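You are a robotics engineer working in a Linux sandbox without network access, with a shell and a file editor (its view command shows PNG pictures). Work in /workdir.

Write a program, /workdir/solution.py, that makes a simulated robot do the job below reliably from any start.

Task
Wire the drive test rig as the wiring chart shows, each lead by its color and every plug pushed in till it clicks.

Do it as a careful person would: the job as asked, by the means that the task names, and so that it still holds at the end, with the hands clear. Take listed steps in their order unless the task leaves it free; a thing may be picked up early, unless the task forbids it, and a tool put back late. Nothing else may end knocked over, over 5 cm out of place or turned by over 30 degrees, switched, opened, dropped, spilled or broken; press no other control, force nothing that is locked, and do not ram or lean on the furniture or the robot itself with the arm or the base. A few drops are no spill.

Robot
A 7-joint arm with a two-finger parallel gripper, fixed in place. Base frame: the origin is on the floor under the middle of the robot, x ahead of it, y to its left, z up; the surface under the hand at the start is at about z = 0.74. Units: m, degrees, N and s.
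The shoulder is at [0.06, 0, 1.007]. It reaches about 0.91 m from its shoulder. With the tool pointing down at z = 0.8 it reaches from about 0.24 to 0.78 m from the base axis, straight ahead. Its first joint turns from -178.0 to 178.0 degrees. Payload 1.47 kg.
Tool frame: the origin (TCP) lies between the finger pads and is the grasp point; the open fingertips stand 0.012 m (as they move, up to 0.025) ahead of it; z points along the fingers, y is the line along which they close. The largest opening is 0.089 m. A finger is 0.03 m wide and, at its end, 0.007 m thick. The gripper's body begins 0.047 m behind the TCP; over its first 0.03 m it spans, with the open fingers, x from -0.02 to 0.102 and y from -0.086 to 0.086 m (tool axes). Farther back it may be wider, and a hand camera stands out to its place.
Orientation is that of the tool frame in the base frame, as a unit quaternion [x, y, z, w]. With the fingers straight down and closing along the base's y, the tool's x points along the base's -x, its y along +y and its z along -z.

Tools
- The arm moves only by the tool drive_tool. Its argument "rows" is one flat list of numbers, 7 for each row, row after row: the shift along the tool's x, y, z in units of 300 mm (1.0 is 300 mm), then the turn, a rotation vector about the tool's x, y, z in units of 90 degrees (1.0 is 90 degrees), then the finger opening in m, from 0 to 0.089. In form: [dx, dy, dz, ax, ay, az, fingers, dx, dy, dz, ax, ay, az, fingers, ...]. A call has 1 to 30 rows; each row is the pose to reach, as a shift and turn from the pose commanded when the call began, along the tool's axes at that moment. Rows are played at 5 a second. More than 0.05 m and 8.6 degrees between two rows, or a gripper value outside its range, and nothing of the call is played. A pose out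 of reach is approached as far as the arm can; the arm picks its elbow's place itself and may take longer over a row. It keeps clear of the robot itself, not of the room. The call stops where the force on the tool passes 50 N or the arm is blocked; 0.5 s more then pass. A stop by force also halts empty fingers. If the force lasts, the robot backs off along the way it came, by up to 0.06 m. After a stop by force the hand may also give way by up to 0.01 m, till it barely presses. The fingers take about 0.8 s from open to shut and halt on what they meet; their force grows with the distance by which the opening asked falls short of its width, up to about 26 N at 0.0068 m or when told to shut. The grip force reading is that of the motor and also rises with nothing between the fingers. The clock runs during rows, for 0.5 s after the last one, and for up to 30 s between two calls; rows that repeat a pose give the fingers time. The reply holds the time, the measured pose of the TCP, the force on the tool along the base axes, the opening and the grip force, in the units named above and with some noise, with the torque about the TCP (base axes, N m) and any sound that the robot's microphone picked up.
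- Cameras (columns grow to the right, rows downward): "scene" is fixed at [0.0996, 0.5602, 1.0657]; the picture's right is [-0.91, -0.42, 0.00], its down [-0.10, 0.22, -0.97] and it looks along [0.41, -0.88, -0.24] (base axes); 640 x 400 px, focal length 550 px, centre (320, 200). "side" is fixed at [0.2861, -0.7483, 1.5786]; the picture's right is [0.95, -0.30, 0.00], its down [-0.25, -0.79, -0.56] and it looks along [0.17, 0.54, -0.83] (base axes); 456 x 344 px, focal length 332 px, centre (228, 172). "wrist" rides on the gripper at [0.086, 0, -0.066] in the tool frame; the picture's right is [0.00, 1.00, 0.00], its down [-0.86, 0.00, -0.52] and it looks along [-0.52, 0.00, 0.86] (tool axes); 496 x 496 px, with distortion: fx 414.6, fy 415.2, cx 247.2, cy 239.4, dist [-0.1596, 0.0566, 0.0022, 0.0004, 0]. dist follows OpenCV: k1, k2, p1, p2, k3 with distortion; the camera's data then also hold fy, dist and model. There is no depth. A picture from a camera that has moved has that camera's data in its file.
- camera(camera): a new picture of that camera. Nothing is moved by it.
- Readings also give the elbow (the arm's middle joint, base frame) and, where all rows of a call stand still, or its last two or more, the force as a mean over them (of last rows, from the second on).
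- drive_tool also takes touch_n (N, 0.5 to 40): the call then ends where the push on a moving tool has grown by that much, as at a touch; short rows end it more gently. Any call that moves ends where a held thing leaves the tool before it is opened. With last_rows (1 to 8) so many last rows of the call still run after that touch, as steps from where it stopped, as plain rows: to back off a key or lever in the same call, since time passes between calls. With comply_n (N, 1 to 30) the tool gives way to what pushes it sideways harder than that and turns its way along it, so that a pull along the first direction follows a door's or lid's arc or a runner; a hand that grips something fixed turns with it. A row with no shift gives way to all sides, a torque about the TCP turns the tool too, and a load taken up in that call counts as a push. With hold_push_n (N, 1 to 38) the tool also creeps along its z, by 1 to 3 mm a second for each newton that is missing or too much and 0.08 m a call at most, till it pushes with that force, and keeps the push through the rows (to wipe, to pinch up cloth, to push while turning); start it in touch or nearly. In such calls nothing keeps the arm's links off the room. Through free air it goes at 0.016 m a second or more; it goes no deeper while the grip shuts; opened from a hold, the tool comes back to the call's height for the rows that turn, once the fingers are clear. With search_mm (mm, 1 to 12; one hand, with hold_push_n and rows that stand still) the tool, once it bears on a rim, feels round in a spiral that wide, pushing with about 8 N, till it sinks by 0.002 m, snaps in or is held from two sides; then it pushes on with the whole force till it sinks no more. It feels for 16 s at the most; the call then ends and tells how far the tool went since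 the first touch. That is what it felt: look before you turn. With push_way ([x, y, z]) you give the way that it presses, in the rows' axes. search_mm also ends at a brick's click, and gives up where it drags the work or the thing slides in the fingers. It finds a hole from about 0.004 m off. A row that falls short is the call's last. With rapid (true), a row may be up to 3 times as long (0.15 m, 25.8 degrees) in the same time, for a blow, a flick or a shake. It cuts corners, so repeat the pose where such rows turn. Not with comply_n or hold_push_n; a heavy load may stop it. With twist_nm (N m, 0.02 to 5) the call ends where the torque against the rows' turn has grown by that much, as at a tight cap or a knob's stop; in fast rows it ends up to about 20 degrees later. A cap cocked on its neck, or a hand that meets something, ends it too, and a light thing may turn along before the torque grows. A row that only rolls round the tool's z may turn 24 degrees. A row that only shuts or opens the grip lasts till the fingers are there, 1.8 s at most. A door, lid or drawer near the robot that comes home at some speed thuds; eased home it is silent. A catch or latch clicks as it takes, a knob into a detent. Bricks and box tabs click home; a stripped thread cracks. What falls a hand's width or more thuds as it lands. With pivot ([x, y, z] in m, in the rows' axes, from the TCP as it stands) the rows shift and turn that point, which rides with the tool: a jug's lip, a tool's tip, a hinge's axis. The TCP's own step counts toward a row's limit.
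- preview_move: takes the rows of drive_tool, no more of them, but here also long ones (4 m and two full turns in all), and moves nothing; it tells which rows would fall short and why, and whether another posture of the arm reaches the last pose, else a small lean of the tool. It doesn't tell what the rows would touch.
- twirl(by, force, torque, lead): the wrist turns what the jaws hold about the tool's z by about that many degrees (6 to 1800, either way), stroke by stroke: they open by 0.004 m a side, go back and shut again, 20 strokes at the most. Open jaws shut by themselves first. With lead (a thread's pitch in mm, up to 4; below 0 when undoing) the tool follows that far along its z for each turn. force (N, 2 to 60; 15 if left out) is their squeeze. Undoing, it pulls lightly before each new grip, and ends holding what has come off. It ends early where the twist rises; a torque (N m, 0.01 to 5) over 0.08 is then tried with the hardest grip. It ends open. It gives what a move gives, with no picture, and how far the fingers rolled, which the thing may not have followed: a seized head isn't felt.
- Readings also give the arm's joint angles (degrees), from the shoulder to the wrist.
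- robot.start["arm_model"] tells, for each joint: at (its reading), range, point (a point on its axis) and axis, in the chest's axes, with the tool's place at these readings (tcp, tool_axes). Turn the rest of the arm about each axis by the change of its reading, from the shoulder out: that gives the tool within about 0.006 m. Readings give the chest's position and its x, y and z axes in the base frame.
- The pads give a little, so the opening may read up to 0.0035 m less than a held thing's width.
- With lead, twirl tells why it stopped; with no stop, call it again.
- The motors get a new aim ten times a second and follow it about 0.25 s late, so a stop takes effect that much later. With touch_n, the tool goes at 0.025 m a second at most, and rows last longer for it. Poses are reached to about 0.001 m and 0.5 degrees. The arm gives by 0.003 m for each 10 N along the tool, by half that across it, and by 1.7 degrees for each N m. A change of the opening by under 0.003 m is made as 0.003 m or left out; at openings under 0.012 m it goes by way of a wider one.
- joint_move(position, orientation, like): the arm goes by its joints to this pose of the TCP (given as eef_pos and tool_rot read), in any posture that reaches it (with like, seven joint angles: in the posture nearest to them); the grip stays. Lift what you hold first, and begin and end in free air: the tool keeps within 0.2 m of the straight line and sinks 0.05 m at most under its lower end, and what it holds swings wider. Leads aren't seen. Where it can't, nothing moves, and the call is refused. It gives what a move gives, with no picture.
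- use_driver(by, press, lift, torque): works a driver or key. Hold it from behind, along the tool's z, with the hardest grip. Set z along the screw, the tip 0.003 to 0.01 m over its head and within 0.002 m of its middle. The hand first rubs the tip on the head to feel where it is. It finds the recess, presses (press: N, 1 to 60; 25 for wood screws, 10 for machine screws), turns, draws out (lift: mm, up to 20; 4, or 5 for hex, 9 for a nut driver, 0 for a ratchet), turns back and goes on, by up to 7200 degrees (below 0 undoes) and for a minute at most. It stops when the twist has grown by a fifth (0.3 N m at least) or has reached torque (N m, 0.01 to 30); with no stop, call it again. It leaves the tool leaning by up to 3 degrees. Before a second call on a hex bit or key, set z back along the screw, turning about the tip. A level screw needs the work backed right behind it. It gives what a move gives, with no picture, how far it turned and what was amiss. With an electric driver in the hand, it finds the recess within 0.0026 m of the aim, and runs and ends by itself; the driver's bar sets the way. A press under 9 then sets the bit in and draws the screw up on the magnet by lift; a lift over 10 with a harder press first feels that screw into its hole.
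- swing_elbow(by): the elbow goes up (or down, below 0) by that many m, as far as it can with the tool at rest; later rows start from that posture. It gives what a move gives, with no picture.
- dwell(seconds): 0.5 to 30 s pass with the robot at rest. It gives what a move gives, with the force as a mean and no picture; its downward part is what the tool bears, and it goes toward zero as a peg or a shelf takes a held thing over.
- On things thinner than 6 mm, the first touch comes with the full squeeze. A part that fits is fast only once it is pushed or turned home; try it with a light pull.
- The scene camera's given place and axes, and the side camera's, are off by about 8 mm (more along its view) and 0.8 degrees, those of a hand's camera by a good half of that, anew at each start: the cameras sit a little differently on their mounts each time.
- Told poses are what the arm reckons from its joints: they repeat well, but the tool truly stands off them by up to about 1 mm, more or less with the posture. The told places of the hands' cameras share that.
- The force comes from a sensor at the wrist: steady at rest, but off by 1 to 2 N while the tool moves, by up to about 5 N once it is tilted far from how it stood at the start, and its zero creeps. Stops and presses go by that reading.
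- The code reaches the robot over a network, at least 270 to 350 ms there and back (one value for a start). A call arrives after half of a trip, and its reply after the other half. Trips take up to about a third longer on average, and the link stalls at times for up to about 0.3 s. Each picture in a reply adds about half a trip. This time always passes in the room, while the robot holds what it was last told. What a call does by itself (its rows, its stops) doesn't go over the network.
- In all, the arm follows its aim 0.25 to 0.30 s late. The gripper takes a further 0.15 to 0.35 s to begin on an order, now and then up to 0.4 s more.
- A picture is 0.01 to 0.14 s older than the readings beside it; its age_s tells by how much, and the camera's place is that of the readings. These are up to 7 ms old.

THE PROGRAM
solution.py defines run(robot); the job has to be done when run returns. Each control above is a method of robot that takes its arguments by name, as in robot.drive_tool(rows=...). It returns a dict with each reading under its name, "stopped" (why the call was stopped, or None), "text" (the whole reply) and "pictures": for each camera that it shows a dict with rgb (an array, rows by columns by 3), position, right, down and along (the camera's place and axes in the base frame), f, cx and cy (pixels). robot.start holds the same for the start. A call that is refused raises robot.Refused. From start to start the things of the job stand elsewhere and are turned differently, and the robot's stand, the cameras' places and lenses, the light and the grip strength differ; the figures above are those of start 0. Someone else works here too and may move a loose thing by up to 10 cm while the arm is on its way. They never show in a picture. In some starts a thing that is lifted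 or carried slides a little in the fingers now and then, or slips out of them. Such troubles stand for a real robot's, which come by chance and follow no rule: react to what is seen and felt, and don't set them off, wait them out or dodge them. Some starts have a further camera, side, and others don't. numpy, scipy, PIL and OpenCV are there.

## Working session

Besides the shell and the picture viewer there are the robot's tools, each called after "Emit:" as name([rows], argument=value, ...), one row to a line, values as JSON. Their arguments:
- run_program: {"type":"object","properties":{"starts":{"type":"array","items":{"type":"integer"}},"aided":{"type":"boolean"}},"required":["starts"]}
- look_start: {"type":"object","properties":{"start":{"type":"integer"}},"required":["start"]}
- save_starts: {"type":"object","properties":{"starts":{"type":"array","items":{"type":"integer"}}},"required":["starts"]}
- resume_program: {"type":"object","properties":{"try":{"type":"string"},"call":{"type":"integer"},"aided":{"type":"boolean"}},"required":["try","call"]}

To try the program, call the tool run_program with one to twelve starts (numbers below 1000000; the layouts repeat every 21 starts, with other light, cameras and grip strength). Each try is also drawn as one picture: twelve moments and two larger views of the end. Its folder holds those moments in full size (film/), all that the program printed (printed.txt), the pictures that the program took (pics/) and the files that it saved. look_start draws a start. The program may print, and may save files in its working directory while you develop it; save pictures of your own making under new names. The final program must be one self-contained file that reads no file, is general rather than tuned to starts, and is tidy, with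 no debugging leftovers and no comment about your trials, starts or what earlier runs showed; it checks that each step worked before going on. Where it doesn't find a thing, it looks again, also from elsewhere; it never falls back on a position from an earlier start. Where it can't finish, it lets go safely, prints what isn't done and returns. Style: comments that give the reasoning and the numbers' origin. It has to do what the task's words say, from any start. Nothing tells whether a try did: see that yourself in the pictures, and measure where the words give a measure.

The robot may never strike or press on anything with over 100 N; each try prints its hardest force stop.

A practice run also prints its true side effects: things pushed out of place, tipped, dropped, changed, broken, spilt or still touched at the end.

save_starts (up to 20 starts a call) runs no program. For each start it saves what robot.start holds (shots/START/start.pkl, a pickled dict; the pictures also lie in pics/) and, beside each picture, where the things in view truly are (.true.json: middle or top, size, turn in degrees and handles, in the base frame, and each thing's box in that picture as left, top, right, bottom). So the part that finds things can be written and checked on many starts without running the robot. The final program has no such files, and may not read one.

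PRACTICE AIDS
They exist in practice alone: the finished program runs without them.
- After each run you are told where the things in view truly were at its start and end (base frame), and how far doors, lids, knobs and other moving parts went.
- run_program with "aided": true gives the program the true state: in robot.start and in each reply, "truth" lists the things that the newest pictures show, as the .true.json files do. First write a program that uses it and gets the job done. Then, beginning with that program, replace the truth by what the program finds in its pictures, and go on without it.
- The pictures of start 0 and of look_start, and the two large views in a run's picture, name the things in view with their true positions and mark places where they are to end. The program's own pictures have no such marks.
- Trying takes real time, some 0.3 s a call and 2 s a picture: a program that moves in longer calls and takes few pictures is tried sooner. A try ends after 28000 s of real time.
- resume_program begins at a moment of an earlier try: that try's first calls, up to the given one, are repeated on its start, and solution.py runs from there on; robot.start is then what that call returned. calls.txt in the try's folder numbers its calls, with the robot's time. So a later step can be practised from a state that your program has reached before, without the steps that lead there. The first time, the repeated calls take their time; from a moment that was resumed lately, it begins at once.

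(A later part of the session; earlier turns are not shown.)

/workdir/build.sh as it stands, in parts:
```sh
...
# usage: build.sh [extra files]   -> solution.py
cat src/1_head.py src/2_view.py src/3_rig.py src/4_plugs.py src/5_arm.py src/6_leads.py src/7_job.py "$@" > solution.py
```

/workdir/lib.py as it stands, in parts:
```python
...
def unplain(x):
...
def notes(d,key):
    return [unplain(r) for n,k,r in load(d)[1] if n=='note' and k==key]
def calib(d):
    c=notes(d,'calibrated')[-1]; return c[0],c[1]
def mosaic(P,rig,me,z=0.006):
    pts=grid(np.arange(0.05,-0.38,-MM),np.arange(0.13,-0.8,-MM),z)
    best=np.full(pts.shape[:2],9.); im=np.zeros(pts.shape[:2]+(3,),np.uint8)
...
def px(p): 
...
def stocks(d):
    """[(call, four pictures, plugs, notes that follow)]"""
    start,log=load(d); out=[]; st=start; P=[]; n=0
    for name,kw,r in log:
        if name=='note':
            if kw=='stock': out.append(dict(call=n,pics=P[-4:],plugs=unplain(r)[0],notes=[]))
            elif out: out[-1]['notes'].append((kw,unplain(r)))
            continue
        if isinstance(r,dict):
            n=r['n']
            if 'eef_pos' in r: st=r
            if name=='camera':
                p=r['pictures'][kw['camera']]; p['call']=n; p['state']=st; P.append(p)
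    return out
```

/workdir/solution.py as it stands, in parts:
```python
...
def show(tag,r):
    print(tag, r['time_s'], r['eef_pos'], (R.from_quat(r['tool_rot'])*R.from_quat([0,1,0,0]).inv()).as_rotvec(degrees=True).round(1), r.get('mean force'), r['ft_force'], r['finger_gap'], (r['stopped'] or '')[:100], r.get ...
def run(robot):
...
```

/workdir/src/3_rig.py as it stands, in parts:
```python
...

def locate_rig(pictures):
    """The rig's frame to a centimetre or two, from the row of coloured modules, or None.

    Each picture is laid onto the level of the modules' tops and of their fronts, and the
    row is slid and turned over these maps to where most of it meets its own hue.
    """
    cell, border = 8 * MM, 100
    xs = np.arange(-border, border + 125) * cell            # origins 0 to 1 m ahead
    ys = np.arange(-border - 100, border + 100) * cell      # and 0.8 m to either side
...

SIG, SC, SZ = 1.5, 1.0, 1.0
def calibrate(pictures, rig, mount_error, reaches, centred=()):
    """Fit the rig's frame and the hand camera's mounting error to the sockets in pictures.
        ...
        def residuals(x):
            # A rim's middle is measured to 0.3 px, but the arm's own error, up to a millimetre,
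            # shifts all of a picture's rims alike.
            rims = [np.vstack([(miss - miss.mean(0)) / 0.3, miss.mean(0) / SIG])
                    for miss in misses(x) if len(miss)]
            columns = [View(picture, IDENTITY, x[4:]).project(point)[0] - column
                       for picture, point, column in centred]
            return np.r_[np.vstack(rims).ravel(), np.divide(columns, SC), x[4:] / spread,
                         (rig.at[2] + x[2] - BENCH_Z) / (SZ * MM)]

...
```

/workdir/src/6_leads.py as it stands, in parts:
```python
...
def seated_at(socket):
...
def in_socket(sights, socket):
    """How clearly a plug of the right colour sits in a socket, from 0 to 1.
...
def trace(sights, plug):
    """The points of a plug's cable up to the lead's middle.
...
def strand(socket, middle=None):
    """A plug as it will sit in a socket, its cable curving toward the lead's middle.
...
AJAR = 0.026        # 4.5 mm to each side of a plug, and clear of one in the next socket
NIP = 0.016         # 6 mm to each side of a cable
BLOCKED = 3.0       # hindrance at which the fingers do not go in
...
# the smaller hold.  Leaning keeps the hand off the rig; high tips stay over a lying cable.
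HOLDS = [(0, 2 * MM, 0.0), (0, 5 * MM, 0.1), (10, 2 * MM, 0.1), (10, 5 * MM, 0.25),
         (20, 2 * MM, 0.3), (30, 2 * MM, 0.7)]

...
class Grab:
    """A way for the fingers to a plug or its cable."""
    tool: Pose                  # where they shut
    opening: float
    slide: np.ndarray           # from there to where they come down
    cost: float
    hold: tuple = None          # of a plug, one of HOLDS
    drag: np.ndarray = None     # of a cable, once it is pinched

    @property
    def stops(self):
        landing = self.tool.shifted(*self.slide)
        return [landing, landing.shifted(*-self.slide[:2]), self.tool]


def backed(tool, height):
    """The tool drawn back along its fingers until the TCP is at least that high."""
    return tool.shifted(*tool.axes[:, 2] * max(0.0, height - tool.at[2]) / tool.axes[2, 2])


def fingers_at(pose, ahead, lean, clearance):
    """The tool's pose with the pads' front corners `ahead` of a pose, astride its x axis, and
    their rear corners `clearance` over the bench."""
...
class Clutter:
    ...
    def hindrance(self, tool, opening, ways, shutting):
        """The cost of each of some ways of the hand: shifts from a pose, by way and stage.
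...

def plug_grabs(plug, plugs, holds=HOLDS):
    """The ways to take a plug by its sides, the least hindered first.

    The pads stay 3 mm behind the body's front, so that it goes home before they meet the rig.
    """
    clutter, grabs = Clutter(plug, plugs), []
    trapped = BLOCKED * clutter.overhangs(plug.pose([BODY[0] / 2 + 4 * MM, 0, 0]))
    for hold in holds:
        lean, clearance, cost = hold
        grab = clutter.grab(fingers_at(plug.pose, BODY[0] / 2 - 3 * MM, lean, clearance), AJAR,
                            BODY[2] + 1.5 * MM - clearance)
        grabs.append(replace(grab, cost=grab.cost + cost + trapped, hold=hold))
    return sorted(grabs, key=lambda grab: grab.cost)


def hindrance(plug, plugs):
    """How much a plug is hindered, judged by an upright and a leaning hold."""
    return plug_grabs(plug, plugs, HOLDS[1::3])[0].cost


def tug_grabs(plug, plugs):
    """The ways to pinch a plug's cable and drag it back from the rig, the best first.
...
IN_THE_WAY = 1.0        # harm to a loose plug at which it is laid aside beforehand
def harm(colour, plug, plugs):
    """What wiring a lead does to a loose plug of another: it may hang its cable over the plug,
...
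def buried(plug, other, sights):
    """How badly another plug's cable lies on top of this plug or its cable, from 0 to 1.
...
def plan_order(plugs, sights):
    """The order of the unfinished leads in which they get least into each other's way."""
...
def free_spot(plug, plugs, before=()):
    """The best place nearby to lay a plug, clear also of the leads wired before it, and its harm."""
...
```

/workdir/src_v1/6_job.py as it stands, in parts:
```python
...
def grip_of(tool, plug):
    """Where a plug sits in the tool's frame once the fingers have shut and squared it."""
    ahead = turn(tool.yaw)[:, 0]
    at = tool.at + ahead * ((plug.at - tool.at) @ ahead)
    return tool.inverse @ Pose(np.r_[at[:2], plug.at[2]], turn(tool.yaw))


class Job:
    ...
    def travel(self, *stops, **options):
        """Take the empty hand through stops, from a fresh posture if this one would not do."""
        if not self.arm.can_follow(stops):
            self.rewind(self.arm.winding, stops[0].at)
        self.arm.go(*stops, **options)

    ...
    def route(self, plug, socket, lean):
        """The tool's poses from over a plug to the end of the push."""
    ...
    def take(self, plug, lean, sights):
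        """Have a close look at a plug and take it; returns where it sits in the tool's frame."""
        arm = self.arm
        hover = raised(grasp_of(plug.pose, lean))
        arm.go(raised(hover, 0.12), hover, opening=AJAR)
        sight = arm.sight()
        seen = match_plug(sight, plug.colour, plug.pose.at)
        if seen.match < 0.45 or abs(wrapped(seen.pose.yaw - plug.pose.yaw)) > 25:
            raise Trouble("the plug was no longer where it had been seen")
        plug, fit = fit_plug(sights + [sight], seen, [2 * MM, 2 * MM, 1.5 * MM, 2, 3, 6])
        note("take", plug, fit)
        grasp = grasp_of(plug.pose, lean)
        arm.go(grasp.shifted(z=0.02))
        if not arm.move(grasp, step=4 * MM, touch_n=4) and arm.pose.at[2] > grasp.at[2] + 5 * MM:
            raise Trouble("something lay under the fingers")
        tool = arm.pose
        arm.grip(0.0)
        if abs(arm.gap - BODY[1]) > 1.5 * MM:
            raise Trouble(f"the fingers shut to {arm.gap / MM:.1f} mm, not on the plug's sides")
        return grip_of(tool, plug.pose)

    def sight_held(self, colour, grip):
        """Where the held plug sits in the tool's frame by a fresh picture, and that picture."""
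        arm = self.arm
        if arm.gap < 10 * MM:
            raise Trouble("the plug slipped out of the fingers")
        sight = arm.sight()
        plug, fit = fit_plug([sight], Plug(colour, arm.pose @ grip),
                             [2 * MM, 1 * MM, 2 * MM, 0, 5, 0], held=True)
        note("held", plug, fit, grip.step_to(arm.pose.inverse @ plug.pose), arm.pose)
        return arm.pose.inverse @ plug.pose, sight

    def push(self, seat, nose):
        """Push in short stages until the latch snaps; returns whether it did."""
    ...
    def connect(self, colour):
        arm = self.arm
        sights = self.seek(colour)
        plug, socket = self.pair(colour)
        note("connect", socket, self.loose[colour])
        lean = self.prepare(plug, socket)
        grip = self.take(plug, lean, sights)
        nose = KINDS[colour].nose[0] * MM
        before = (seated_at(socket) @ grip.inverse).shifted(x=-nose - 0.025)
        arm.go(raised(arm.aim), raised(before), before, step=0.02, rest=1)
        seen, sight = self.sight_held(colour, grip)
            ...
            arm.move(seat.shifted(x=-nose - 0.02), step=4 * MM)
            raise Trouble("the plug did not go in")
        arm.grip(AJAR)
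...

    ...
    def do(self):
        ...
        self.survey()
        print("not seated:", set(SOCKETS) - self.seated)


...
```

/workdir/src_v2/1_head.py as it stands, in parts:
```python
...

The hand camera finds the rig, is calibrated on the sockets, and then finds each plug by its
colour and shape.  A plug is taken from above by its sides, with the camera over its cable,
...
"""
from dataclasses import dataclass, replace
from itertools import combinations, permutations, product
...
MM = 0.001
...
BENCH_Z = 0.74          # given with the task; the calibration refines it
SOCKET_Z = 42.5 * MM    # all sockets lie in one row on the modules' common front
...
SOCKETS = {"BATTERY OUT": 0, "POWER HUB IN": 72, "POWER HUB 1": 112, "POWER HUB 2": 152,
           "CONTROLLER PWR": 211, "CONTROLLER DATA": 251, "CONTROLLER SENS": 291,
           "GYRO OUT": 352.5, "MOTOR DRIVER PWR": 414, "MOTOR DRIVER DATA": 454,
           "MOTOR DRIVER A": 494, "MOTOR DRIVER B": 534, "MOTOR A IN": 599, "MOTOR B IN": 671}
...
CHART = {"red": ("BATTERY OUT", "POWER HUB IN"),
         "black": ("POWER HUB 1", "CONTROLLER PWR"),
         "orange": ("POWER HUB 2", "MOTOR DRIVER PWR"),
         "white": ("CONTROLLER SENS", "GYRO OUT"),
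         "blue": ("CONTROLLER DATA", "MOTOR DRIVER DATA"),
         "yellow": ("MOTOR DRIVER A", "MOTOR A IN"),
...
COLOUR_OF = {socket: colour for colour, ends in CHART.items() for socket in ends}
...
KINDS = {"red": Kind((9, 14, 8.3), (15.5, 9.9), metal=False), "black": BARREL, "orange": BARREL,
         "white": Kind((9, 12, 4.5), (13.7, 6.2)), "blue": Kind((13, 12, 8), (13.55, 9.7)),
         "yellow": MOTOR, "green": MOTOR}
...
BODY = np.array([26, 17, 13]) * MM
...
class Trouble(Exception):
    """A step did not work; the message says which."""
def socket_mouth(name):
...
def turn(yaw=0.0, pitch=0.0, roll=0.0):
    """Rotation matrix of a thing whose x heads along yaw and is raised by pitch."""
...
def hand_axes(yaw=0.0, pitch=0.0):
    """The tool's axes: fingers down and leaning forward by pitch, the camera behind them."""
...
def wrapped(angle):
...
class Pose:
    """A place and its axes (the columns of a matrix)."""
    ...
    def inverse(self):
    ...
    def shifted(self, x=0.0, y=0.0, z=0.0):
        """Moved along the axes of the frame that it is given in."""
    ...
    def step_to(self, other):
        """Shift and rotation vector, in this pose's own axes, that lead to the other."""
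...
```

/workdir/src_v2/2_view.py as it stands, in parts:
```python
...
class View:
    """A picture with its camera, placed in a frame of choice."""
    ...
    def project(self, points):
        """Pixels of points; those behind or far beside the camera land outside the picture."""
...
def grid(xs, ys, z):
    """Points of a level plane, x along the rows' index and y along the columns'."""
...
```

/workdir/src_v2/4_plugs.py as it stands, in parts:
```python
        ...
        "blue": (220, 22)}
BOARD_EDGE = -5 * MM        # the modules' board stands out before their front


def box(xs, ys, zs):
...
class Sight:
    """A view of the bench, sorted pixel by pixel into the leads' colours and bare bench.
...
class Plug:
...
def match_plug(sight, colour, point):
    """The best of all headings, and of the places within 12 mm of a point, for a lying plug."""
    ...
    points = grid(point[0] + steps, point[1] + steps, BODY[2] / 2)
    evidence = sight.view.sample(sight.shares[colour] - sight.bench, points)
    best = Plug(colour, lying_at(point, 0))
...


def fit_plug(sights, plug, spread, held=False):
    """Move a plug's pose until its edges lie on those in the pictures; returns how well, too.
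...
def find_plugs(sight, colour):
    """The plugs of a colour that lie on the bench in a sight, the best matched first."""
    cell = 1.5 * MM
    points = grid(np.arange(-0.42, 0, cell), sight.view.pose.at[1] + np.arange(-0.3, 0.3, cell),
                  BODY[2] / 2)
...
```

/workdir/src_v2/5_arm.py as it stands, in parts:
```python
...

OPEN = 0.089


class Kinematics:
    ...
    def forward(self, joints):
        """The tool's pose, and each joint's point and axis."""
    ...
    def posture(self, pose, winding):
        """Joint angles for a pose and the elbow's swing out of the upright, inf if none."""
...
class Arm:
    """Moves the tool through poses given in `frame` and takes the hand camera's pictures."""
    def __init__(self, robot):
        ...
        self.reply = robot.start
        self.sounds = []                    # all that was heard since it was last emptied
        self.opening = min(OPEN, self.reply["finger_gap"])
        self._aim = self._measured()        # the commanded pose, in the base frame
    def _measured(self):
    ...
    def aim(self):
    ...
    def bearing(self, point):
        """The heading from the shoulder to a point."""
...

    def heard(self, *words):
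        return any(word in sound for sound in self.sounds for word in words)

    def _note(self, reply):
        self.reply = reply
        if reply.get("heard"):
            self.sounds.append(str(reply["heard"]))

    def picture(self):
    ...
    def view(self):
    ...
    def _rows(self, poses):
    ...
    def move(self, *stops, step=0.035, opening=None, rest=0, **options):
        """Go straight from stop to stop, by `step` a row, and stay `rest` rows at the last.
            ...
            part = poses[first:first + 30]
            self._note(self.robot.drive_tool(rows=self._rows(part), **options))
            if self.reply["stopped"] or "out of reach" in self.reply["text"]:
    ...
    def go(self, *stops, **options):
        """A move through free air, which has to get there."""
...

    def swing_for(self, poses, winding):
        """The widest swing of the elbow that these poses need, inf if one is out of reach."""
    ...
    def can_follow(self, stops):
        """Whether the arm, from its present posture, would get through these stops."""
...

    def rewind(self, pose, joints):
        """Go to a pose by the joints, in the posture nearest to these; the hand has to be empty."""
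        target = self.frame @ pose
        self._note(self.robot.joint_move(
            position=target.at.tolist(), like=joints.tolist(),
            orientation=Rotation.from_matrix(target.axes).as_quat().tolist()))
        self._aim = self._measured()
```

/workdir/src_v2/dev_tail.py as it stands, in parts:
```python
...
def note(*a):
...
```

```bash
cd /workdir && python3 - <<'EOF'
s=open('src/3_rig.py').read()
s=s.replace("SIG, SC, SZ = 1.5, 1.0, 1.0\n","").replace("miss.mean(0) / SIG]","miss.mean(0)]").replace("np.divide(columns, SC)","np.divide(columns, 0.5)").replace("(SZ * MM)","(0.5 * MM)")
s=s.replace('''but the arm's own error, up to a millimetre,
            # shifts all of a picture's rims alike.''','''but the arm's own error shifts all of a
            # picture's rims alike by about 1 px.  A held plug's middle is measured to 0.5 px.''')
open('src/3_rig.py','w').write(s)

s=open('src/4_plugs.py').read()
s=s.replace("points = grid(np.arange(-0.42, 0, cell),","points = grid(np.arange(BENCH_EDGE, 0, cell),")
s=s.replace("BOARD_EDGE = -5 * MM        # the modules' board stands out before their front\n","BOARD_EDGE = -5 * MM        # the modules' board stands out before their front\nBENCH_EDGE = -0.33\n")
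open('src/4_plugs.py','w').write(s)

s=open('src/5_arm.py').read()
s=s.replace('''        self.sounds = []                    # all that was heard since it was last emptied
''','''        self.pops = []                      # where the tool was as a plug was heard to unlatch
''')
s=s.replace('''    def heard(self, *words):
        return any(word in sound for sound in self.sounds for word in words)

    def _note(self, reply):
        self.reply = reply
        if reply.get("heard"):
            self.sounds.append(str(reply["heard"]))
''','''    @property
    def at_ease(self):
        """Move by move the elbow drifts aside, where the arm is less true and meets its limits."""
        return abs(self.reply["joint angles"][2]) < 75

    def heard(self, word):
        return word in str(self.reply.get("heard"))

    def _keep(self, reply):
        self.reply = reply
        if self.heard("pop"):
            self.pops.append(self.pose.at)
''')
s=s.replace("self._note(","self._keep(")
s=s.replace('''    @property
    def force(self):
        return np.array(self.reply.get("mean force", self.reply["ft_force"])) @ self.frame.axes

''','')
s=s.replace('''    def swing_for(self''','''    def push(self, search_mm):
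        """Feel for a hole along the frame's x and push into it; returns whether a latch took."""
        self._keep(self.robot.drive_tool(
            rows=self._rows([self._aim] * 10), hold_push_n=PUSH, search_mm=search_mm,
            push_way=self.aim.axes[0].tolist()))
        self._aim = self._measured()
        return self.heard("snap") or self.heard("click")

    def swing_for(self''')
s=s.replace("OPEN = 0.089\n","OPEN = 0.089\nPUSH = 28       # N; these plugs latch at 13 to 20 N\n")
open('src/5_arm.py','w').write(s)
EOF
cat > src/7_job.py <<'EOF'
# ---------------------------------------------------------------------------------------------
# The job
# ---------------------------------------------------------------------------------------------

CARRY_Z = 0.085         # TCP height at which fingertips and a held plug pass over seated plugs
TRAVEL_Z = 0.12         # and at which they pass over the modules
EASY = 1.2              # hindrance up to which a plug is taken without thought of a tug
TRIES = 12              # steps spent on one lead before it is given up

# The hand's poses for the calibration, about a point on the row of sockets: mm, yaw and lean.
CLOSE_UPS = [((-30, 100, 120), 0, 20), ((-35, 20, 115), 25, 15), ((-25, 0, 115), 0, 0),
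             ((-35, -20, 115), -25, 15), ((-60, 0, 110), 0, 35), ((-30, -100, 120), 0, 20)]


class NoRoom(Trouble):
    """A plug cannot be taken where it lies."""


def raised(pose, z=CARRY_Z):
    return pose.shifted(z=max(0.0, z - pose.at[2]))


def grip_of(tool, plug):
    """Where a plug sits in the tool's frame once the fingers have shut and squared it."""
    ahead = turn(tool.yaw)[:, 0]
    at = tool.at + ahead * ((plug.at - tool.at) @ ahead)
    return tool.inverse @ Pose(np.r_[at[:2], plug.at[2]], turn(tool.yaw))


class Job:
    def __init__(self, robot):
        self.robot = robot
        self.arm = Arm(robot)
        self.close_ups = []         # pictures of the sockets, and of plugs in the fingers' middle,
        self.centred = []           # for the calibration
        self.latched = set()        # sockets whose latch was heard to take
        self.plugs = []             # seated and loose, as last seen
        self.sights = []            # what they were seen in
        self.held = None            # the plug in the fingers and its pose in the tool's frame
        self.grabbed = []           # where the fingers have gone down before
        self.tries = dict.fromkeys(CHART, 0)

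    # -- Getting about --------------------------------------------------------------------------

    def rewind(self, winding, near, aside=0):
        """Take up a fresh posture of a winding, high over the bench and back from the rig.

        With the upper arm upright, the first and third joints are in line and a posture may
        come out twisted by half a turn.  So the hand leans back until the arm leans forward.
        """
        arm = self.arm
        at = np.array([-0.13, np.clip(near[1], -0.62, -0.05), 0.2])
        for lean in (0, -10, -20, -30, -40):
            pose = Pose(at, hand_axes(arm.bearing(at) + aside * winding, lean))
            joints = arm.kinematics.posture(arm.frame @ pose, winding)[0]
            if joints[1] > 20:
                break
        arm.move(raised(arm.aim, 0.17))
        arm.rewind(pose, joints)

    def travel(self, *stops, **options):
        """Take the empty hand through stops, from a fresh posture if this one would not do."""
        if not self.arm.can_follow(stops):
            self.rewind(self.arm.winding, stops[-1].at, aside=20)
        self.arm.go(*stops, **options)

    def prepare(self, route):
        """Put the arm into a posture that follows a route; returns whether there is one."""
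        arm = self.arm
        swings = {winding: arm.swing_for(route[::-1], winding) for winding in (1, -1)}
        note("swings", swings, arm.winding, arm.at_ease)
        if swings[arm.winding] < 40 and arm.at_ease and arm.can_follow(route):
            return True
        winding = min(swings, key=swings.get)
        for aside in (0, 25) if swings[winding] < 70 else ():
            self.rewind(winding, route[0].at, aside)
            if arm.can_follow(route):
                return True
        return False

    # -- Looking --------------------------------------------------------------------------------

    def overlook(self, point, height, slant):
        """A pose from which the hand camera sees a point from that height, `slant` off the tool.

        The hand heads for the rig as far as the wrist's present winding lets it with ease,
        and leans as far as it must to reach.
        """
        arm = self.arm
        yaw = arm.winding * max(0.0, arm.winding * arm.bearing(point) + 15)
        # The camera sits 86 mm behind and 66 mm above the TCP.
        offset = [86 * MM - height * np.tan(np.radians(slant)), 0, height - 66 * MM]
        for lean in (-10, 0, 10, 20, 30):
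            pose = Pose(point + turn(yaw, lean) @ offset, hand_axes(yaw, lean))
            if arm.swing_for([pose], arm.winding) < np.inf:
                break
        return pose

    def survey(self, between=False):
        """Pictures that cover the bench before the rig, each with the tool's pose.

        For a second look the hand goes between its usual places, and sees from farther back.
        """
        arm, shots = self.arm, []
        alongs = [0.06, -0.11, -0.33, -0.55, -0.72] if between else [0.0, -0.22, -0.44, -0.66]
        x, height, slant = (-0.1, 0.3, 35) if between else (-0.16, 0.36, 27)
        for y in alongs if arm.pose.at[1] > -0.33 else alongs[::-1]:
            try:
                self.travel(raised(arm.aim, TRAVEL_Z),
                            self.overlook(np.array([x, y, 0]), height, slant), opening=OPEN)
            except Trouble as trouble:
                note("SURVEY", trouble)     # wherever the hand stopped, the picture is true
            shots.append((arm.picture(), arm.frame @ arm.pose))
        return shots

    def look_round(self):
        """Pictures to the left, ahead and to the right of where the hand stands."""
        arm, pictures = self.arm, []
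        at = raised(arm.aim, BENCH_Z + 0.25).at
        for yaw in (35, 0, -35):
            arm.move(Pose(at, hand_axes(yaw, 10)))
            pictures.append(arm.picture())
        return pictures

    def find_rig(self):
        """Place the rig from afar, then from above, and then by its sockets from close by."""
        arm = self.arm
        rig = locate_rig(self.robot.start["pictures"].values()) or locate_rig(self.look_round())
        for attempt in range(3) if rig else ():
            arm.frame = rig
            rig = locate_rig([picture for picture, _ in self.survey(between=attempt == 1)])
            if not rig:
                rig = arm.frame
                continue
            arm.frame = rig
            # The station lies 18 degrees to the side that the wrist's winding serves.
            shoulder = rig.inverse(arm.kinematics.shoulder)
            station = np.array([0, np.clip(shoulder[1] + 0.32 * arm.winding * shoulder[0],
                                           -0.53, -0.13), 0])
            self.rewind(arm.winding, station, aside=20)
            self.close_ups = []
            for at, yaw, lean in CLOSE_UPS:
                self.travel(Pose(station + np.array(at) * MM, hand_axes(yaw, lean)), rest=1)
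                self.close_ups.append(arm.picture())
            arm.frame, arm.mount_error, agreeing = calibrate(
                self.close_ups, rig, np.zeros(6), [20 * MM, 8 * MM, 3 * MM])
            note("calibrated", arm.frame, arm.mount_error, agreeing)
            if agreeing.sum() >= 14:        # of the 22 to 26 sockets that the six pictures show
                return
            note("RECAL")
        raise Trouble("the rig was not found")

    def seen_plugs(self, colour):
        """The distinct loose plugs of a colour in the sights, the best matched first."""
        plugs = []
        for plug in sorted((plug for sight in self.sights for plug in find_plugs(sight, colour)),
                           key=lambda plug: -plug.match):
            if plug.match > 0.55 and all(np.linalg.norm(plug.pose.at - other.pose.at) > 14 * MM
                                         for other in plugs):
                plugs.append(plug)
        return plugs

    def take_stock(self):
        """Survey the bench: which sockets hold their plugs, and where the other plugs lie."""
        arm, self.sights = self.arm, []
        for between in (False, True):
            self.sights += [Sight(View(picture, arm.frame, arm.mount_error),
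                                  arm.frame.inverse @ tool, OPEN)
                            for picture, tool in self.survey(between)]
            note("evidence", {s: float(in_socket(self.sights, s)) for s in self.latched})
            for socket in [name for name in self.latched if in_socket(self.sights, name) < 0.4]:
                colour = COLOUR_OF[socket]
                note("DOUBT", socket, in_socket(self.sights, socket))
                if arm.pops or len(self.seen_plugs(colour)) > len(self.free_sockets(colour)):
                    note("OUT", socket, arm.pops)
                    self.latched.remove(socket)
                    del arm.pops[-1:]
            loose = [plug for colour in CHART if self.free_sockets(colour)
                     for plug in self.seen_plugs(colour)[:len(self.free_sockets(colour))]]
            if len(loose) + len(self.latched) == len(SOCKETS):
                break
            note("MISSING", between, [c for c in CHART if len(self.free_sockets(c)) > sum(p.colour == c for p in loose)])
        seated = [Plug(COLOUR_OF[name], seated_at(name), socket=name) for name in self.latched]
        self.plugs = [replace(plug, cable=trace(self.sights, plug)) for plug in seated + loose]
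        note("stock", self.plugs, len(self.sights), arm.frame, arm.mount_error)

    # -- Deciding -------------------------------------------------------------------------------

    def free_sockets(self, colour):
        return [socket for socket in CHART[colour] if socket not in self.latched]

    def loose(self, colour):
        return [plug for plug in self.plugs if plug.colour == colour and not plug.socket]

    def around(self, plug):
        return [other for other in self.plugs if other is not plug]

    def pair(self, colour):
        """Which plug of a lead goes next, and into which socket.

        The left one goes left, so that the lead does not cross itself.  That one goes first
        which is free, whose way is short and whose cable will not hang over the other.
        """
        plugs, sockets = self.loose(colour), self.free_sockets(colour)
        if len(plugs) < 2:
            return plugs[0], min(sockets, key=lambda name: abs(socket_mouth(name)
                                                               - plugs[0].pose.at)[1])
        left = sum(plug.pose.axes[:, 1] for plug in plugs)
        plugs.sort(key=lambda plug: -plug.pose.at @ left)
        costs = [min(hindrance(plug, self.plugs), 2 * EASY)
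                 + min(hindrance(mate, [strand(socket, plug.cable[-1])]), 2 * EASY)
                 + 4 * np.linalg.norm((socket_mouth(socket) - plug.pose.at)[:2])
                 for plug, mate, socket in zip(plugs, plugs[::-1], sockets)]
        note("pair", np.array(costs))
        return plugs[np.argmin(costs)], sockets[np.argmin(costs)]

    def in_the_way(self, order):
        """A plug that had better be laid aside before the first lead is wired, and where."""
        options = []
        for index, colour in enumerate(order[1:], 1):
            for plug in self.loose(colour) if self.tries[colour] < 3 else ():
                threat = harm(order[0], plug, self.plugs)
                if threat > IN_THE_WAY and hindrance(plug, self.plugs) < EASY and not any(
                        buried(plug, other, self.sights) > 0.5
                        for other in self.plugs if other.colour != colour):
                    spot, left = free_spot(plug, self.plugs, order[:index])
                    note("threat", plug, threat, spot, left)
                    if left < threat - 0.3:
                        options.append((left, plug, spot.pose))
        return min(options, key=lambda option: option[0])[1:] if options else None

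    def next_step(self):
        """Do the next thing that is to be done; returns whether there was any."""
        if self.arm.pops:
            self.press_home(self.arm.pops.pop())
            return True
        order = [colour for colour in plan_order(self.plugs, self.sights)
                 if self.tries[colour] < TRIES]
        if not order:
            return False
        note("order", order)
        begun = [colour for colour in order if len(self.free_sockets(colour)) == 1]
        aside = not begun and self.in_the_way(order)
        plug, goal = aside or self.pair((begun + order)[0])
        self.tries[plug.colour] += 1
        if aside:
            note("ASIDE", plug, goal)
            self.take(plug, goal)
            self.lay_down(goal)
            return True
        note("connect", goal, plug)
        try:
            self.take(plug, seated_at(goal))
        except NoRoom:
            self.tug(plug)
        else:
            self.plug_in(goal)
        return True

    # -- Handling a plug ------------------------------------------------------------------------

    def untried(self, grabs):
        """The grabs by their cost, which rises with each earlier one like it."""
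        costs = [grab.cost + sum((abs(grab.tool.step_to(tool)) < [5 * MM] * 3 + [7] * 3).all()
                                 for tool in self.grabbed) for grab in grabs]
        return [replace(grabs[i], cost=costs[i]) for i in np.argsort(costs)]

    def reach(self, grab):
        """Bring the fingers down to where they shut, the last of the way by touch."""
        arm, stops = self.arm, grab.stops
        self.grabbed.append(grab.tool)
        near = stops[0].at[2] + (0.04 if grab.cost > 0.15 else 0.015)
        arm.go(backed(stops[0], CARRY_Z), backed(stops[0], near), opening=grab.opening)
        if (not arm.move(*stops[-3 if grab.slide.any() else -1:], step=4 * MM, touch_n=3)
                and np.linalg.norm(arm.pose.at - grab.tool.at) > 4 * MM):
            raise Trouble("something lay in the fingers' way")

    def take(self, plug, goal):
        """Have a close look at a plug and take it, in a posture that brings it to a goal."""
        arm, others = self.arm, self.around(plug)
        # Once tugs have not helped, a tighter place is tried, too.
        limit = min(BLOCKED, EASY + 0.3 * max(0, self.tries[plug.colour] - 3))
        for grab in self.untried(plug_grabs(plug, others)):
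            if grab.cost > limit + HOLD_COSTS[grab.hold]:
                continue
            end = goal @ grip_of(grab.tool, plug.pose).inverse
            if self.prepare([backed(grab.tool, TRAVEL_Z), grab.tool, backed(grab.tool, CARRY_Z),
                             raised(end.shifted(x=-0.04)), end.shifted(x=0.005)]):
                break
        else:
            raise NoRoom("there was no room for the fingers")
        arm.go(backed(grab.tool, TRAVEL_Z), backed(grab.tool, CARRY_Z), opening=AJAR)
        sight = arm.sight()
        seen = match_plug(sight, plug.colour, plug.pose.at)
        if seen.match < 0.4 or abs(wrapped(seen.pose.yaw - plug.pose.yaw)) > 25:
            note("GONE", seen)
            raise Trouble("the plug was no longer where it had been seen")
        seen, fit = fit_plug([sight], seen, [2 * MM, 2 * MM, 1 * MM, 2, 3, 6])
        planned = grab.cost
        grab = plug_grabs(seen, others, [grab.hold])[0]
        note("take", seen, fit, plug.pose.step_to(seen.pose), grab.hold, planned, grab.cost, grab.slide / MM)
        if grab.cost > min(BLOCKED, limit + 1):
            raise NoRoom("there was no room for the fingers")
        self.reach(grab)
        tool = arm.pose
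        arm.grip(0.0)
        if not -1.5 * MM < arm.gap - BODY[1] < 0.6 * MM:
            raise Trouble(f"the fingers shut to {arm.gap / MM:.1f} mm, not on the plug's sides")
        self.held = plug, grip_of(tool, seen.pose)

    def tug(self, plug):
        """Pinch a plug's cable and drag the plug to where it can be taken."""
        arm = self.arm
        for grab in self.untried(tug_grabs(plug, self.plugs))[:12]:
            if self.prepare([backed(grab.tool, TRAVEL_Z), grab.tool, grab.tool.shifted(*grab.drag)]):
                break
        else:
            raise Trouble("there was no room to pinch the cable")
        note("TUG", plug, grab.tool, grab.cost, grab.slide / MM, grab.drag / MM)
        arm.go(backed(grab.tool, TRAVEL_Z), opening=NIP)
        self.reach(grab)
        arm.grip(0.0)
        lifted = arm.aim.shifted(z=2 * MM)
        # A seated plug bears twice the pull at which this stops.
        ok = arm.move(lifted, lifted.shifted(*grab.drag), step=6 * MM, touch_n=3)
        note("tugged", ok, arm.gap)
        self.release(NIP)

    def carry(self, goal):
        """Bring the held plug to a pose, over everything else and minding the cable's pull."""
        arm = self.arm
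        tool = goal @ self.held[1].inverse
        if not arm.move(backed(arm.aim, CARRY_Z), raised(tool), tool, step=0.01, touch_n=5):
            raise Trouble("the plug slipped out" if arm.gap < 10 * MM else "the way was blocked")

    def lay_down(self, spot):
        arm = self.arm
        self.carry(spot.shifted(z=0.012))
        arm.move(arm.aim.shifted(z=-0.012), step=4 * MM, touch_n=2)
        self.release()

    def release(self, opening=AJAR):
        """Open, and draw the fingers out the way they came, a little away from the rig."""
        arm = self.arm
        arm.grip(opening)
        self.held = None
        arm.move(backed(arm.aim, CARRY_Z).shifted(x=-3 * MM), step=0.015)

    def recalibrate(self):
        """Refine the calibration by a picture of the held plug before the sockets."""
        arm, (plug, grip) = self.arm, self.held
        sight = arm.sight()
        seen, fit = fit_plug([sight], Plug(plug.colour, arm.pose @ grip),
                             [3 * MM, 1 * MM, 3 * MM, 0, 6, 0], held=True)
        note("held", seen, fit, grip.step_to(arm.pose.inverse @ seen.pose), arm.pose, grip)
        middle = (arm.frame @ arm.pose)(arm.pose.inverse(seen.pose.at) * [1, 0, 1])
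        self.centred.append((sight.view.picture, middle, sight.view.project(seen.pose.at)[0]))
        self.close_ups.append(sight.view.picture)
        arm.frame, arm.mount_error, _ = calibrate(self.close_ups, arm.frame, arm.mount_error,
                                                  [5 * MM], self.centred)

    def plug_in(self, socket):
        """Push the held plug into a socket until its latch is heard."""
        arm, (plug, grip) = self.arm, self.held
        before = seated_at(socket).shifted(x=-KINDS[plug.colour].nose[0] * MM - 5 * MM)
        self.carry(before.shifted(x=-0.02))
        arm.go(arm.aim, rest=1)
        self.recalibrate()
        tool = before @ grip.inverse
        for search_mm in (4, 7):
            arm.go(tool, step=0.01, rest=1)
            took = arm.push(search_mm)
            note("push", took, ((arm.pose @ grip).at - seated_at(socket).at) / MM, arm.pose, arm.reply.get("the tool went since the first touch"))
            if took:
                self.latched.add(socket)
                self.release()
                return
            note("BLOCKED", socket, search_mm, ((arm.pose @ grip).at - seated_at(socket).at) / MM, arm.gap)
            arm.move(arm.aim.shifted(x=min(0.0, tool.at[0] - arm.aim.at[0])), step=3 * MM)
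        raise Trouble("the plug did not go in")

    def press_home(self, point):
        """Press the seated plugs, the nearest to a point first, until one latches anew."""
        arm = self.arm
        for socket in sorted(self.latched, key=lambda name: abs(socket_mouth(name) - point)[1]):
            for lean in (0, 10, 20, 30):
                # It may stand out by its nose's length, so the pads keep well back.
                tool = fingers_at(seated_at(socket), 3 * MM, lean, SOCKET_Z - 5 * MM)
                if self.prepare([backed(tool, TRAVEL_Z), tool]):
                    break
            else:
                continue
            arm.go(backed(tool, TRAVEL_Z), opening=AJAR)
            self.reach(Grab(tool, AJAR, np.zeros(3), cost=1))
            arm.grip(0.0)
            took = arm.push(search_mm=1)
            note("PRESS", socket, took, arm.gap, (arm.pose.at - tool.at) / MM)
            self.release()
            if took:
                return

    def let_go(self):
        """Lay down whatever is in the fingers, and lift the hand clear."""
        arm = self.arm
        if self.held and arm.gap > 10 * MM:
            plug, grip = self.held
            spot = free_spot(replace(plug, pose=arm.pose @ grip), self.around(plug))[0]
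            try:
                self.lay_down(spot.pose)
                return
            except Trouble:     # then straight down, clear of the seated plugs
                back = arm.aim.shifted(x=min(0.0, -0.07 - arm.aim.at[0]))
                arm.move(back, back.shifted(z=BODY[2] / 2 - (back @ grip).at[2]), step=5 * MM,
                         touch_n=3)
        self.release(AJAR if arm.gap > 10 * MM else NIP)

    def do(self):
        self.find_rig()
        for _ in range(70):     # 14 plugs, and room for setbacks
            try:
                self.take_stock()
                if not self.next_step():
                    break
            except Trouble as trouble:
                note("TROUBLE", trouble)
                self.let_go()


def run(robot):
    job = Job(robot)
    job.do()
    print("not seated:", set(SOCKETS) - job.latched)
EOF
python3 - <<'EOF'
s=open('/workdir/src/6_leads.py').read()
s=s.replace('''HOLDS = [(0, 2 * MM, 0.0), (0, 5 * MM, 0.1), (10, 2 * MM, 0.1), (10, 5 * MM, 0.25),
         (20, 2 * MM, 0.3), (30, 2 * MM, 0.7)]''','''HOLD_COSTS = {(0, 2 * MM): 0.0, (0, 5 * MM): 0.1, (10, 2 * MM): 0.1, (10, 5 * MM): 0.25,
              (20, 2 * MM): 0.3, (30, 2 * MM): 1.0}''')
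s=s.replace("one of HOLDS","one of HOLD_COSTS").replace("holds=HOLDS)","holds=tuple(HOLD_COSTS))")
s=s.replace("        lean, clearance, cost = hold\n","        lean, clearance = hold\n").replace("grab.cost + cost + trapped","grab.cost + HOLD_COSTS[hold] + trapped")
s=s.replace("HOLDS[1::3]","[(0, 5 * MM), (20, 2 * MM)]")
open('/workdir/src/6_leads.py','w').write(s)
s=open('/workdir/src/7_job.py').read()
s=s.replace('''            if grab.cost > limit + HOLD_COSTS[grab.hold]:
                continue
            end = goal @ grip_of(grab.tool, plug.pose).inverse
            if self.prepare([backed(grab.tool, TRAVEL_Z), grab.tool, backed(grab.tool, CARRY_Z),
                             raised(end.shifted(x=-0.04)), end.shifted(x=0.005)]):
                break''','''            end = goal @ grip_of(grab.tool, plug.pose).inverse
            if grab.cost <= limit and self.prepare([
                    backed(grab.tool, TRAVEL_Z), grab.tool, backed(grab.tool, CARRY_Z),
                    raised(end.shifted(x=-0.04)), end.shifted(x=0.005)]):
                break''')
open('/workdir/src/7_job.py','w').write(s)
EOF
cat t_plan2.py; ./build.sh src/dev_tail.py; python3 -c "import solution"
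```

```text
import lib; from lib import *
import time,sys
for s in (0,6,8,9,10,12,13,16,20):
    P,rig,me,sights,plugs=layout_plugs(s)
    t=time.time(); order=plan_order(plugs,sights); out=[]
    for (i,a),(j,b) in combinations(enumerate(order),2):
        for p in plugs:
            if p.colour==b:
                h=harm(a,p,plugs)
                if h>1.0:
                    sp,left=free_spot(p,plugs,order[:j])
                    out.append('%s>%s(%d,%d):%.1f->(%d,%d):%.1f'%(a[:3],b[:3],p.pose.at[0]/MM,-p.pose.at[1]/MM,h,sp.pose.at[0]/MM,-sp.pose.at[1]/MM,left))
    print(s,'%.1fs'%(time.time()-t),' '.join(c[:3] for c in order),'|',' '.join(out))
```

```bash
cd /workdir && python3 - <<'EOF'
s=open('src/5_arm.py').read()
a=s.index("    def rewind(self, pose, joints):")
s=s[:a]+'''    def rewind(self, pose, joints):
        """Go to a pose by the joints, in the posture nearest to these, if the arm can."""
        target = self.frame @ pose
        with suppress(self.robot.Refused):      # then nothing has moved
            self._keep(self.robot.joint_move(
                position=target.at.tolist(), like=joints.tolist(),
                orientation=Rotation.from_matrix(target.axes).as_quat().tolist()))
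            self._aim = self._measured()


'''
open('src/5_arm.py','w').write(s)
s=open('src/1_head.py').read()
s=s.replace("from dataclasses import","from contextlib import suppress\nfrom dataclasses import")
open('src/1_head.py','w').write(s)
s=open('lib.py').read()
s=s.replace('''out.append(dict(call=n,pics=P[-4:],plugs=unplain(r)[0],notes=[]))''','''out.append(dict(call=n,pics=P[-(r[1] if len(r)>1 else 4):],plugs=unplain(r)[0],notes=[],cal=unplain(r)[2:4] or calib(d)))''')
s=s.replace("def calib(d):\n    c=notes(d,'calibrated')[-1]; return c[0],c[1]","_cal={}\ndef calib(d):\n    if d not in _cal: _cal[d]=notes(d,'calibrated')[-1][:2]\n    return _cal[d]")
open('lib.py','w').write(s)
EOF
./build.sh src/dev_tail.py; python3 t_plan2.py
```

```text
0 2.4s red whi ora bla blu yel gre | yel>gre(-171,599):1.1->(-95,629):0.2
6 6.0s red ora whi blu bla yel gre | ora>blu(-107,377):1.7->(-70,317):0.9 ora>bla(-173,222):1.6->(-120,132):0.1
8 5.2s red whi ora bla blu yel gre | red>bla(-53,62):5.7->(-70,-47):0.1 yel>gre(-45,506):9.4->(-120,616):0.3
9 2.1s ora bla red whi blu yel gre | yel>gre(-77,602):1.4->(-120,612):0.5
10 1.6s ora bla red whi blu yel gre | 
12 1.6s whi blu ora bla red yel gre | 
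13 4.4s red whi blu ora bla yel gre | red>bla(-63,92):1.0->(-70,112):0.2 blu>ora(-63,239):2.1->(-95,239):0.6
16 2.6s yel blu ora bla red whi gre | blu>ora(-125,267):1.1->(-70,227):0.6
20 3.1s red bla ora whi blu yel gre | bla>ora(-47,215):11.2->(-120,245):0.1 ora>blu(-136,380):1.4->(-70,320):1.1
```

Emit:
run_program(starts=[0,12,9,5])

```text
start 0: the program ran to its end; ended at 1598 s after 908 calls; force stops 0; side effects: none; picture: runs/016_start0/film.png
truly, at the start (base frame, m): red lead middle [0.282, 0.014, 0.743]; red plug middle [0.377, 0.033, 0.747], turned -93.0 degrees; red plug middle [0.375, -0.015, 0.746], turned -93.0 degrees; black lead middle [0.397, 0.023, 0.743]; black plug middle [0.496, 0.001, 0.746], turned -117.0 degrees; black plug middle [0.475, -0.042, 0.746], turned -117.0 degrees; orange lead middle [0.349, -0.193, 0.743]; orange plug middle [0.449, -0.114, 0.746], turned -65.0 degrees; orange plug middle [0.475, -0.157, 0.746], turned -64.0 degrees; white lead middle [0.363, -0.204, 0.745]; white plug middle [0.458, -0.21, 0.747], turned -110.0 degrees; white plug middle [0.444, -0.257, 0.746], turned -109.0 degrees; blue lead middle [0.338, -0.394, 0.743]; blue plug middle [0.435, -0.326, 0.746], turned -67.0 degrees; blue plug middle [0.454, -0.37, 0.746], turned -67.0 degrees; yellow lead middle [0.399, -0.478, 0.743]
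truly, at the end (base frame, m): red lead middle [0.457, 0.056, 0.768]; red plug middle [0.546, 0.103, 0.783], turned -90.0 degrees; red plug middle [0.546, 0.031, 0.783], turned -90.0 degrees; black lead middle [0.457, -0.034, 0.771]; black plug middle [0.546, -0.009, 0.782], turned -91.0 degrees; black plug middle [0.546, -0.108, 0.782], turned -90.0 degrees; orange lead middle [0.468, -0.15, 0.755]; orange plug middle [0.547, -0.049, 0.783], turned -90.0 degrees; orange plug middle [0.549, -0.087, 0.746], turned -14.0 degrees; white lead middle [0.459, -0.197, 0.768]; white plug middle [0.546, -0.188, 0.782], turned -88.0 degrees; white plug middle [0.546, -0.249, 0.782], turned -92.0 degrees; blue lead middle [0.445, -0.249, 0.768]; blue plug middle [0.548, -0.148, 0.782], turned -90.0 degrees; blue plug middle [0.548, -0.351, 0.782], turned -90.0 degrees; yellow lead middle [0.456, -0.443, 0.77]
not seated: {'MOTOR DRIVER PWR', 'MOTOR DRIVER B', 'MOTOR B IN'}
wall 1310 cpu 254 calls 908

start 12: the program ran to its end; ended at 1154 s after 574 calls; force stops 0; side effects: none; picture: runs/016_start12/film.png
truly, at the start (base frame, m): red lead middle [0.377, 0.339, 0.743]; red plug middle [0.443, 0.412, 0.746], turned -55.0 degrees; red plug middle [0.466, 0.369, 0.746], turned -55.0 degrees; black lead middle [0.349, 0.362, 0.745]; black plug middle [0.442, 0.306, 0.747], turned -131.0 degrees; black plug middle [0.385, 0.269, 0.748], turned -140.0 degrees; orange lead middle [0.382, 0.26, 0.743]; orange plug middle [0.509, 0.235, 0.746], turned -112.0 degrees; orange plug middle [0.49, 0.191, 0.746], turned -115.0 degrees; white lead middle [0.347, 0.042, 0.744]; white plug middle [0.431, 0.092, 0.746], turned -71.0 degrees; white plug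 middle [0.439, 0.049, 0.746], turned -71.0 degrees; blue lead middle [0.37, -0.02, 0.744]; blue plug middle [0.483, -0.009, 0.746], turned -101.0 degrees; blue plug middle [0.487, -0.058, 0.746], turned -95.0 degrees; yellow lead middle [0.344, -0.154, 0.744]
truly, at the end (base frame, m): red lead middle [0.455, 0.367, 0.769]; red plug middle [0.546, 0.403, 0.783], turned -90.0 degrees; red plug middle [0.546, 0.331, 0.782], turned -90.0 degrees; black lead middle [0.451, 0.24, 0.765]; black plug middle [0.546, 0.291, 0.782], turned -89.0 degrees; black plug middle [0.546, 0.192, 0.783], turned -90.0 degrees; orange lead middle [0.44, 0.121, 0.763]; orange plug middle [0.547, 0.251, 0.782], turned -90.0 degrees; orange plug middle [0.547, -0.011, 0.782], turned -90.0 degrees; white lead middle [0.455, 0.082, 0.765]; white plug middle [0.546, 0.112, 0.782], turned -90.0 degrees; white plug middle [0.546, 0.051, 0.782], turned -90.0 degrees; blue lead middle [0.446, 0.051, 0.763]; blue plug middle [0.548, 0.152, 0.783], turned -90.0 degrees; blue plug middle [0.548, -0.051, 0.782], turned -90.0 degrees; yellow lead middle [0.457, -0.144, 0.765]
not seated: set()
wall 1042 cpu 128 calls 574

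start 9: the program ran to its end; ended at 861 s after 462 calls; force stops 0; side effects: none; picture: runs/016_start9/film.png
truly, at the start (base frame, m): red lead middle [0.383, 0.42, 0.743]; red plug middle [0.479, 0.432, 0.746], turned -97.0 degrees; red plug middle [0.473, 0.385, 0.746], turned -98.0 degrees; black lead middle [0.358, 0.269, 0.743]; black plug middle [0.445, 0.321, 0.746], turned -73.0 degrees; black plug middle [0.459, 0.275, 0.746], turned -73.0 degrees; orange lead middle [0.362, 0.15, 0.742]; orange plug middle [0.49, 0.188, 0.746], turned -83.0 degrees; orange plug middle [0.484, 0.147, 0.746], turned -79.0 degrees; white lead middle [0.407, 0.084, 0.743]; white plug middle [0.499, 0.082, 0.746], turned -108.0 degrees; white plug middle [0.494, 0.037, 0.746], turned -107.0 degrees; blue lead middle [0.332, -0.036, 0.743]; blue plug middle [0.445, -0.004, 0.746], turned -86.0 degrees; blue plug middle [0.449, -0.052, 0.746], turned -86.0 degrees; yellow lead middle [0.371, -0.125, 0.743]
truly, at the end (base frame, m): red lead middle [0.455, 0.367, 0.767]; red plug middle [0.546, 0.403, 0.782], turned -90.0 degrees; red plug middle [0.546, 0.331, 0.782], turned -90.0 degrees; black lead middle [0.451, 0.241, 0.767]; black plug middle [0.546, 0.291, 0.783], turned -90.0 degrees; black plug middle [0.547, 0.192, 0.782], turned -90.0 degrees; orange lead middle [0.441, 0.12, 0.762]; orange plug middle [0.546, 0.251, 0.782], turned -90.0 degrees; orange plug middle [0.546, -0.011, 0.783], turned -90.0 degrees; white lead middle [0.456, 0.082, 0.764]; white plug middle [0.546, 0.112, 0.783], turned -90.0 degrees; white plug middle [0.546, 0.051, 0.782], turned -90.0 degrees; blue lead middle [0.445, 0.051, 0.764]; blue plug middle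 [0.548, 0.152, 0.782], turned -90.0 degrees; blue plug middle [0.548, -0.051, 0.782], turned -90.0 degrees; yellow lead middle [0.457, -0.144, 0.768]
not seated: set()
wall 742 cpu 100 calls 462

start 5: the program ran to its end; ended at 897 s after 468 calls; force stops 0; side effects: none; picture: runs/016_start5/film.png
truly, at the start (base frame, m): red lead middle [0.405, 0.546, 0.743]; red plug middle [0.501, 0.558, 0.746], turned -97.0 degrees; red plug middle [0.495, 0.511, 0.746], turned -97.0 degrees; black lead middle [0.461, 0.475, 0.743]; black plug middle [0.559, 0.508, 0.746], turned -100.0 degrees; black plug middle [0.551, 0.46, 0.746], turned -100.0 degrees; orange lead middle [0.433, 0.364, 0.742]; orange plug middle [0.556, 0.406, 0.746], turned -77.0 degrees; orange plug middle [0.56, 0.358, 0.746], turned -81.0 degrees; white lead middle [0.46, 0.296, 0.743]; white plug middle [0.551, 0.303, 0.746], turned -104.0 degrees; white plug middle [0.552, 0.254, 0.746], turned -103.0 degrees; blue lead middle [0.402, 0.126, 0.743]; blue plug middle [0.519, 0.141, 0.746], turned -94.0 degrees; blue plug middle [0.516, 0.094, 0.746], turned -94.0 degrees; yellow lead middle [0.425, 0.031, 0.743]
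truly, at the end (base frame, m): red lead middle [0.504, 0.517, 0.772]; red plug middle [0.596, 0.553, 0.783], turned -90.0 degrees; red plug middle [0.596, 0.481, 0.783], turned -90.0 degrees; black lead middle [0.506, 0.374, 0.767]; black plug middle [0.596, 0.441, 0.782], turned -90.0 degrees; black plug middle [0.596, 0.342, 0.782], turned -90.0 degrees; orange lead middle [0.49, 0.27, 0.762]; orange plug middle [0.596, 0.401, 0.782], turned -90.0 degrees; orange plug middle [0.597, 0.139, 0.782], turned -90.0 degrees; white lead middle [0.506, 0.232, 0.765]; white plug middle [0.596, 0.262, 0.783], turned -90.0 degrees; white plug middle [0.596, 0.201, 0.782], turned -90.0 degrees; blue lead middle [0.495, 0.201, 0.763]; blue plug middle [0.598, 0.302, 0.783], turned -90.0 degrees; blue plug middle [0.598, 0.099, 0.782], turned -90.0 degrees; yellow lead middle [0.507, 0.006, 0.765]
not seated: set()
wall 736 cpu 105 calls 468
```

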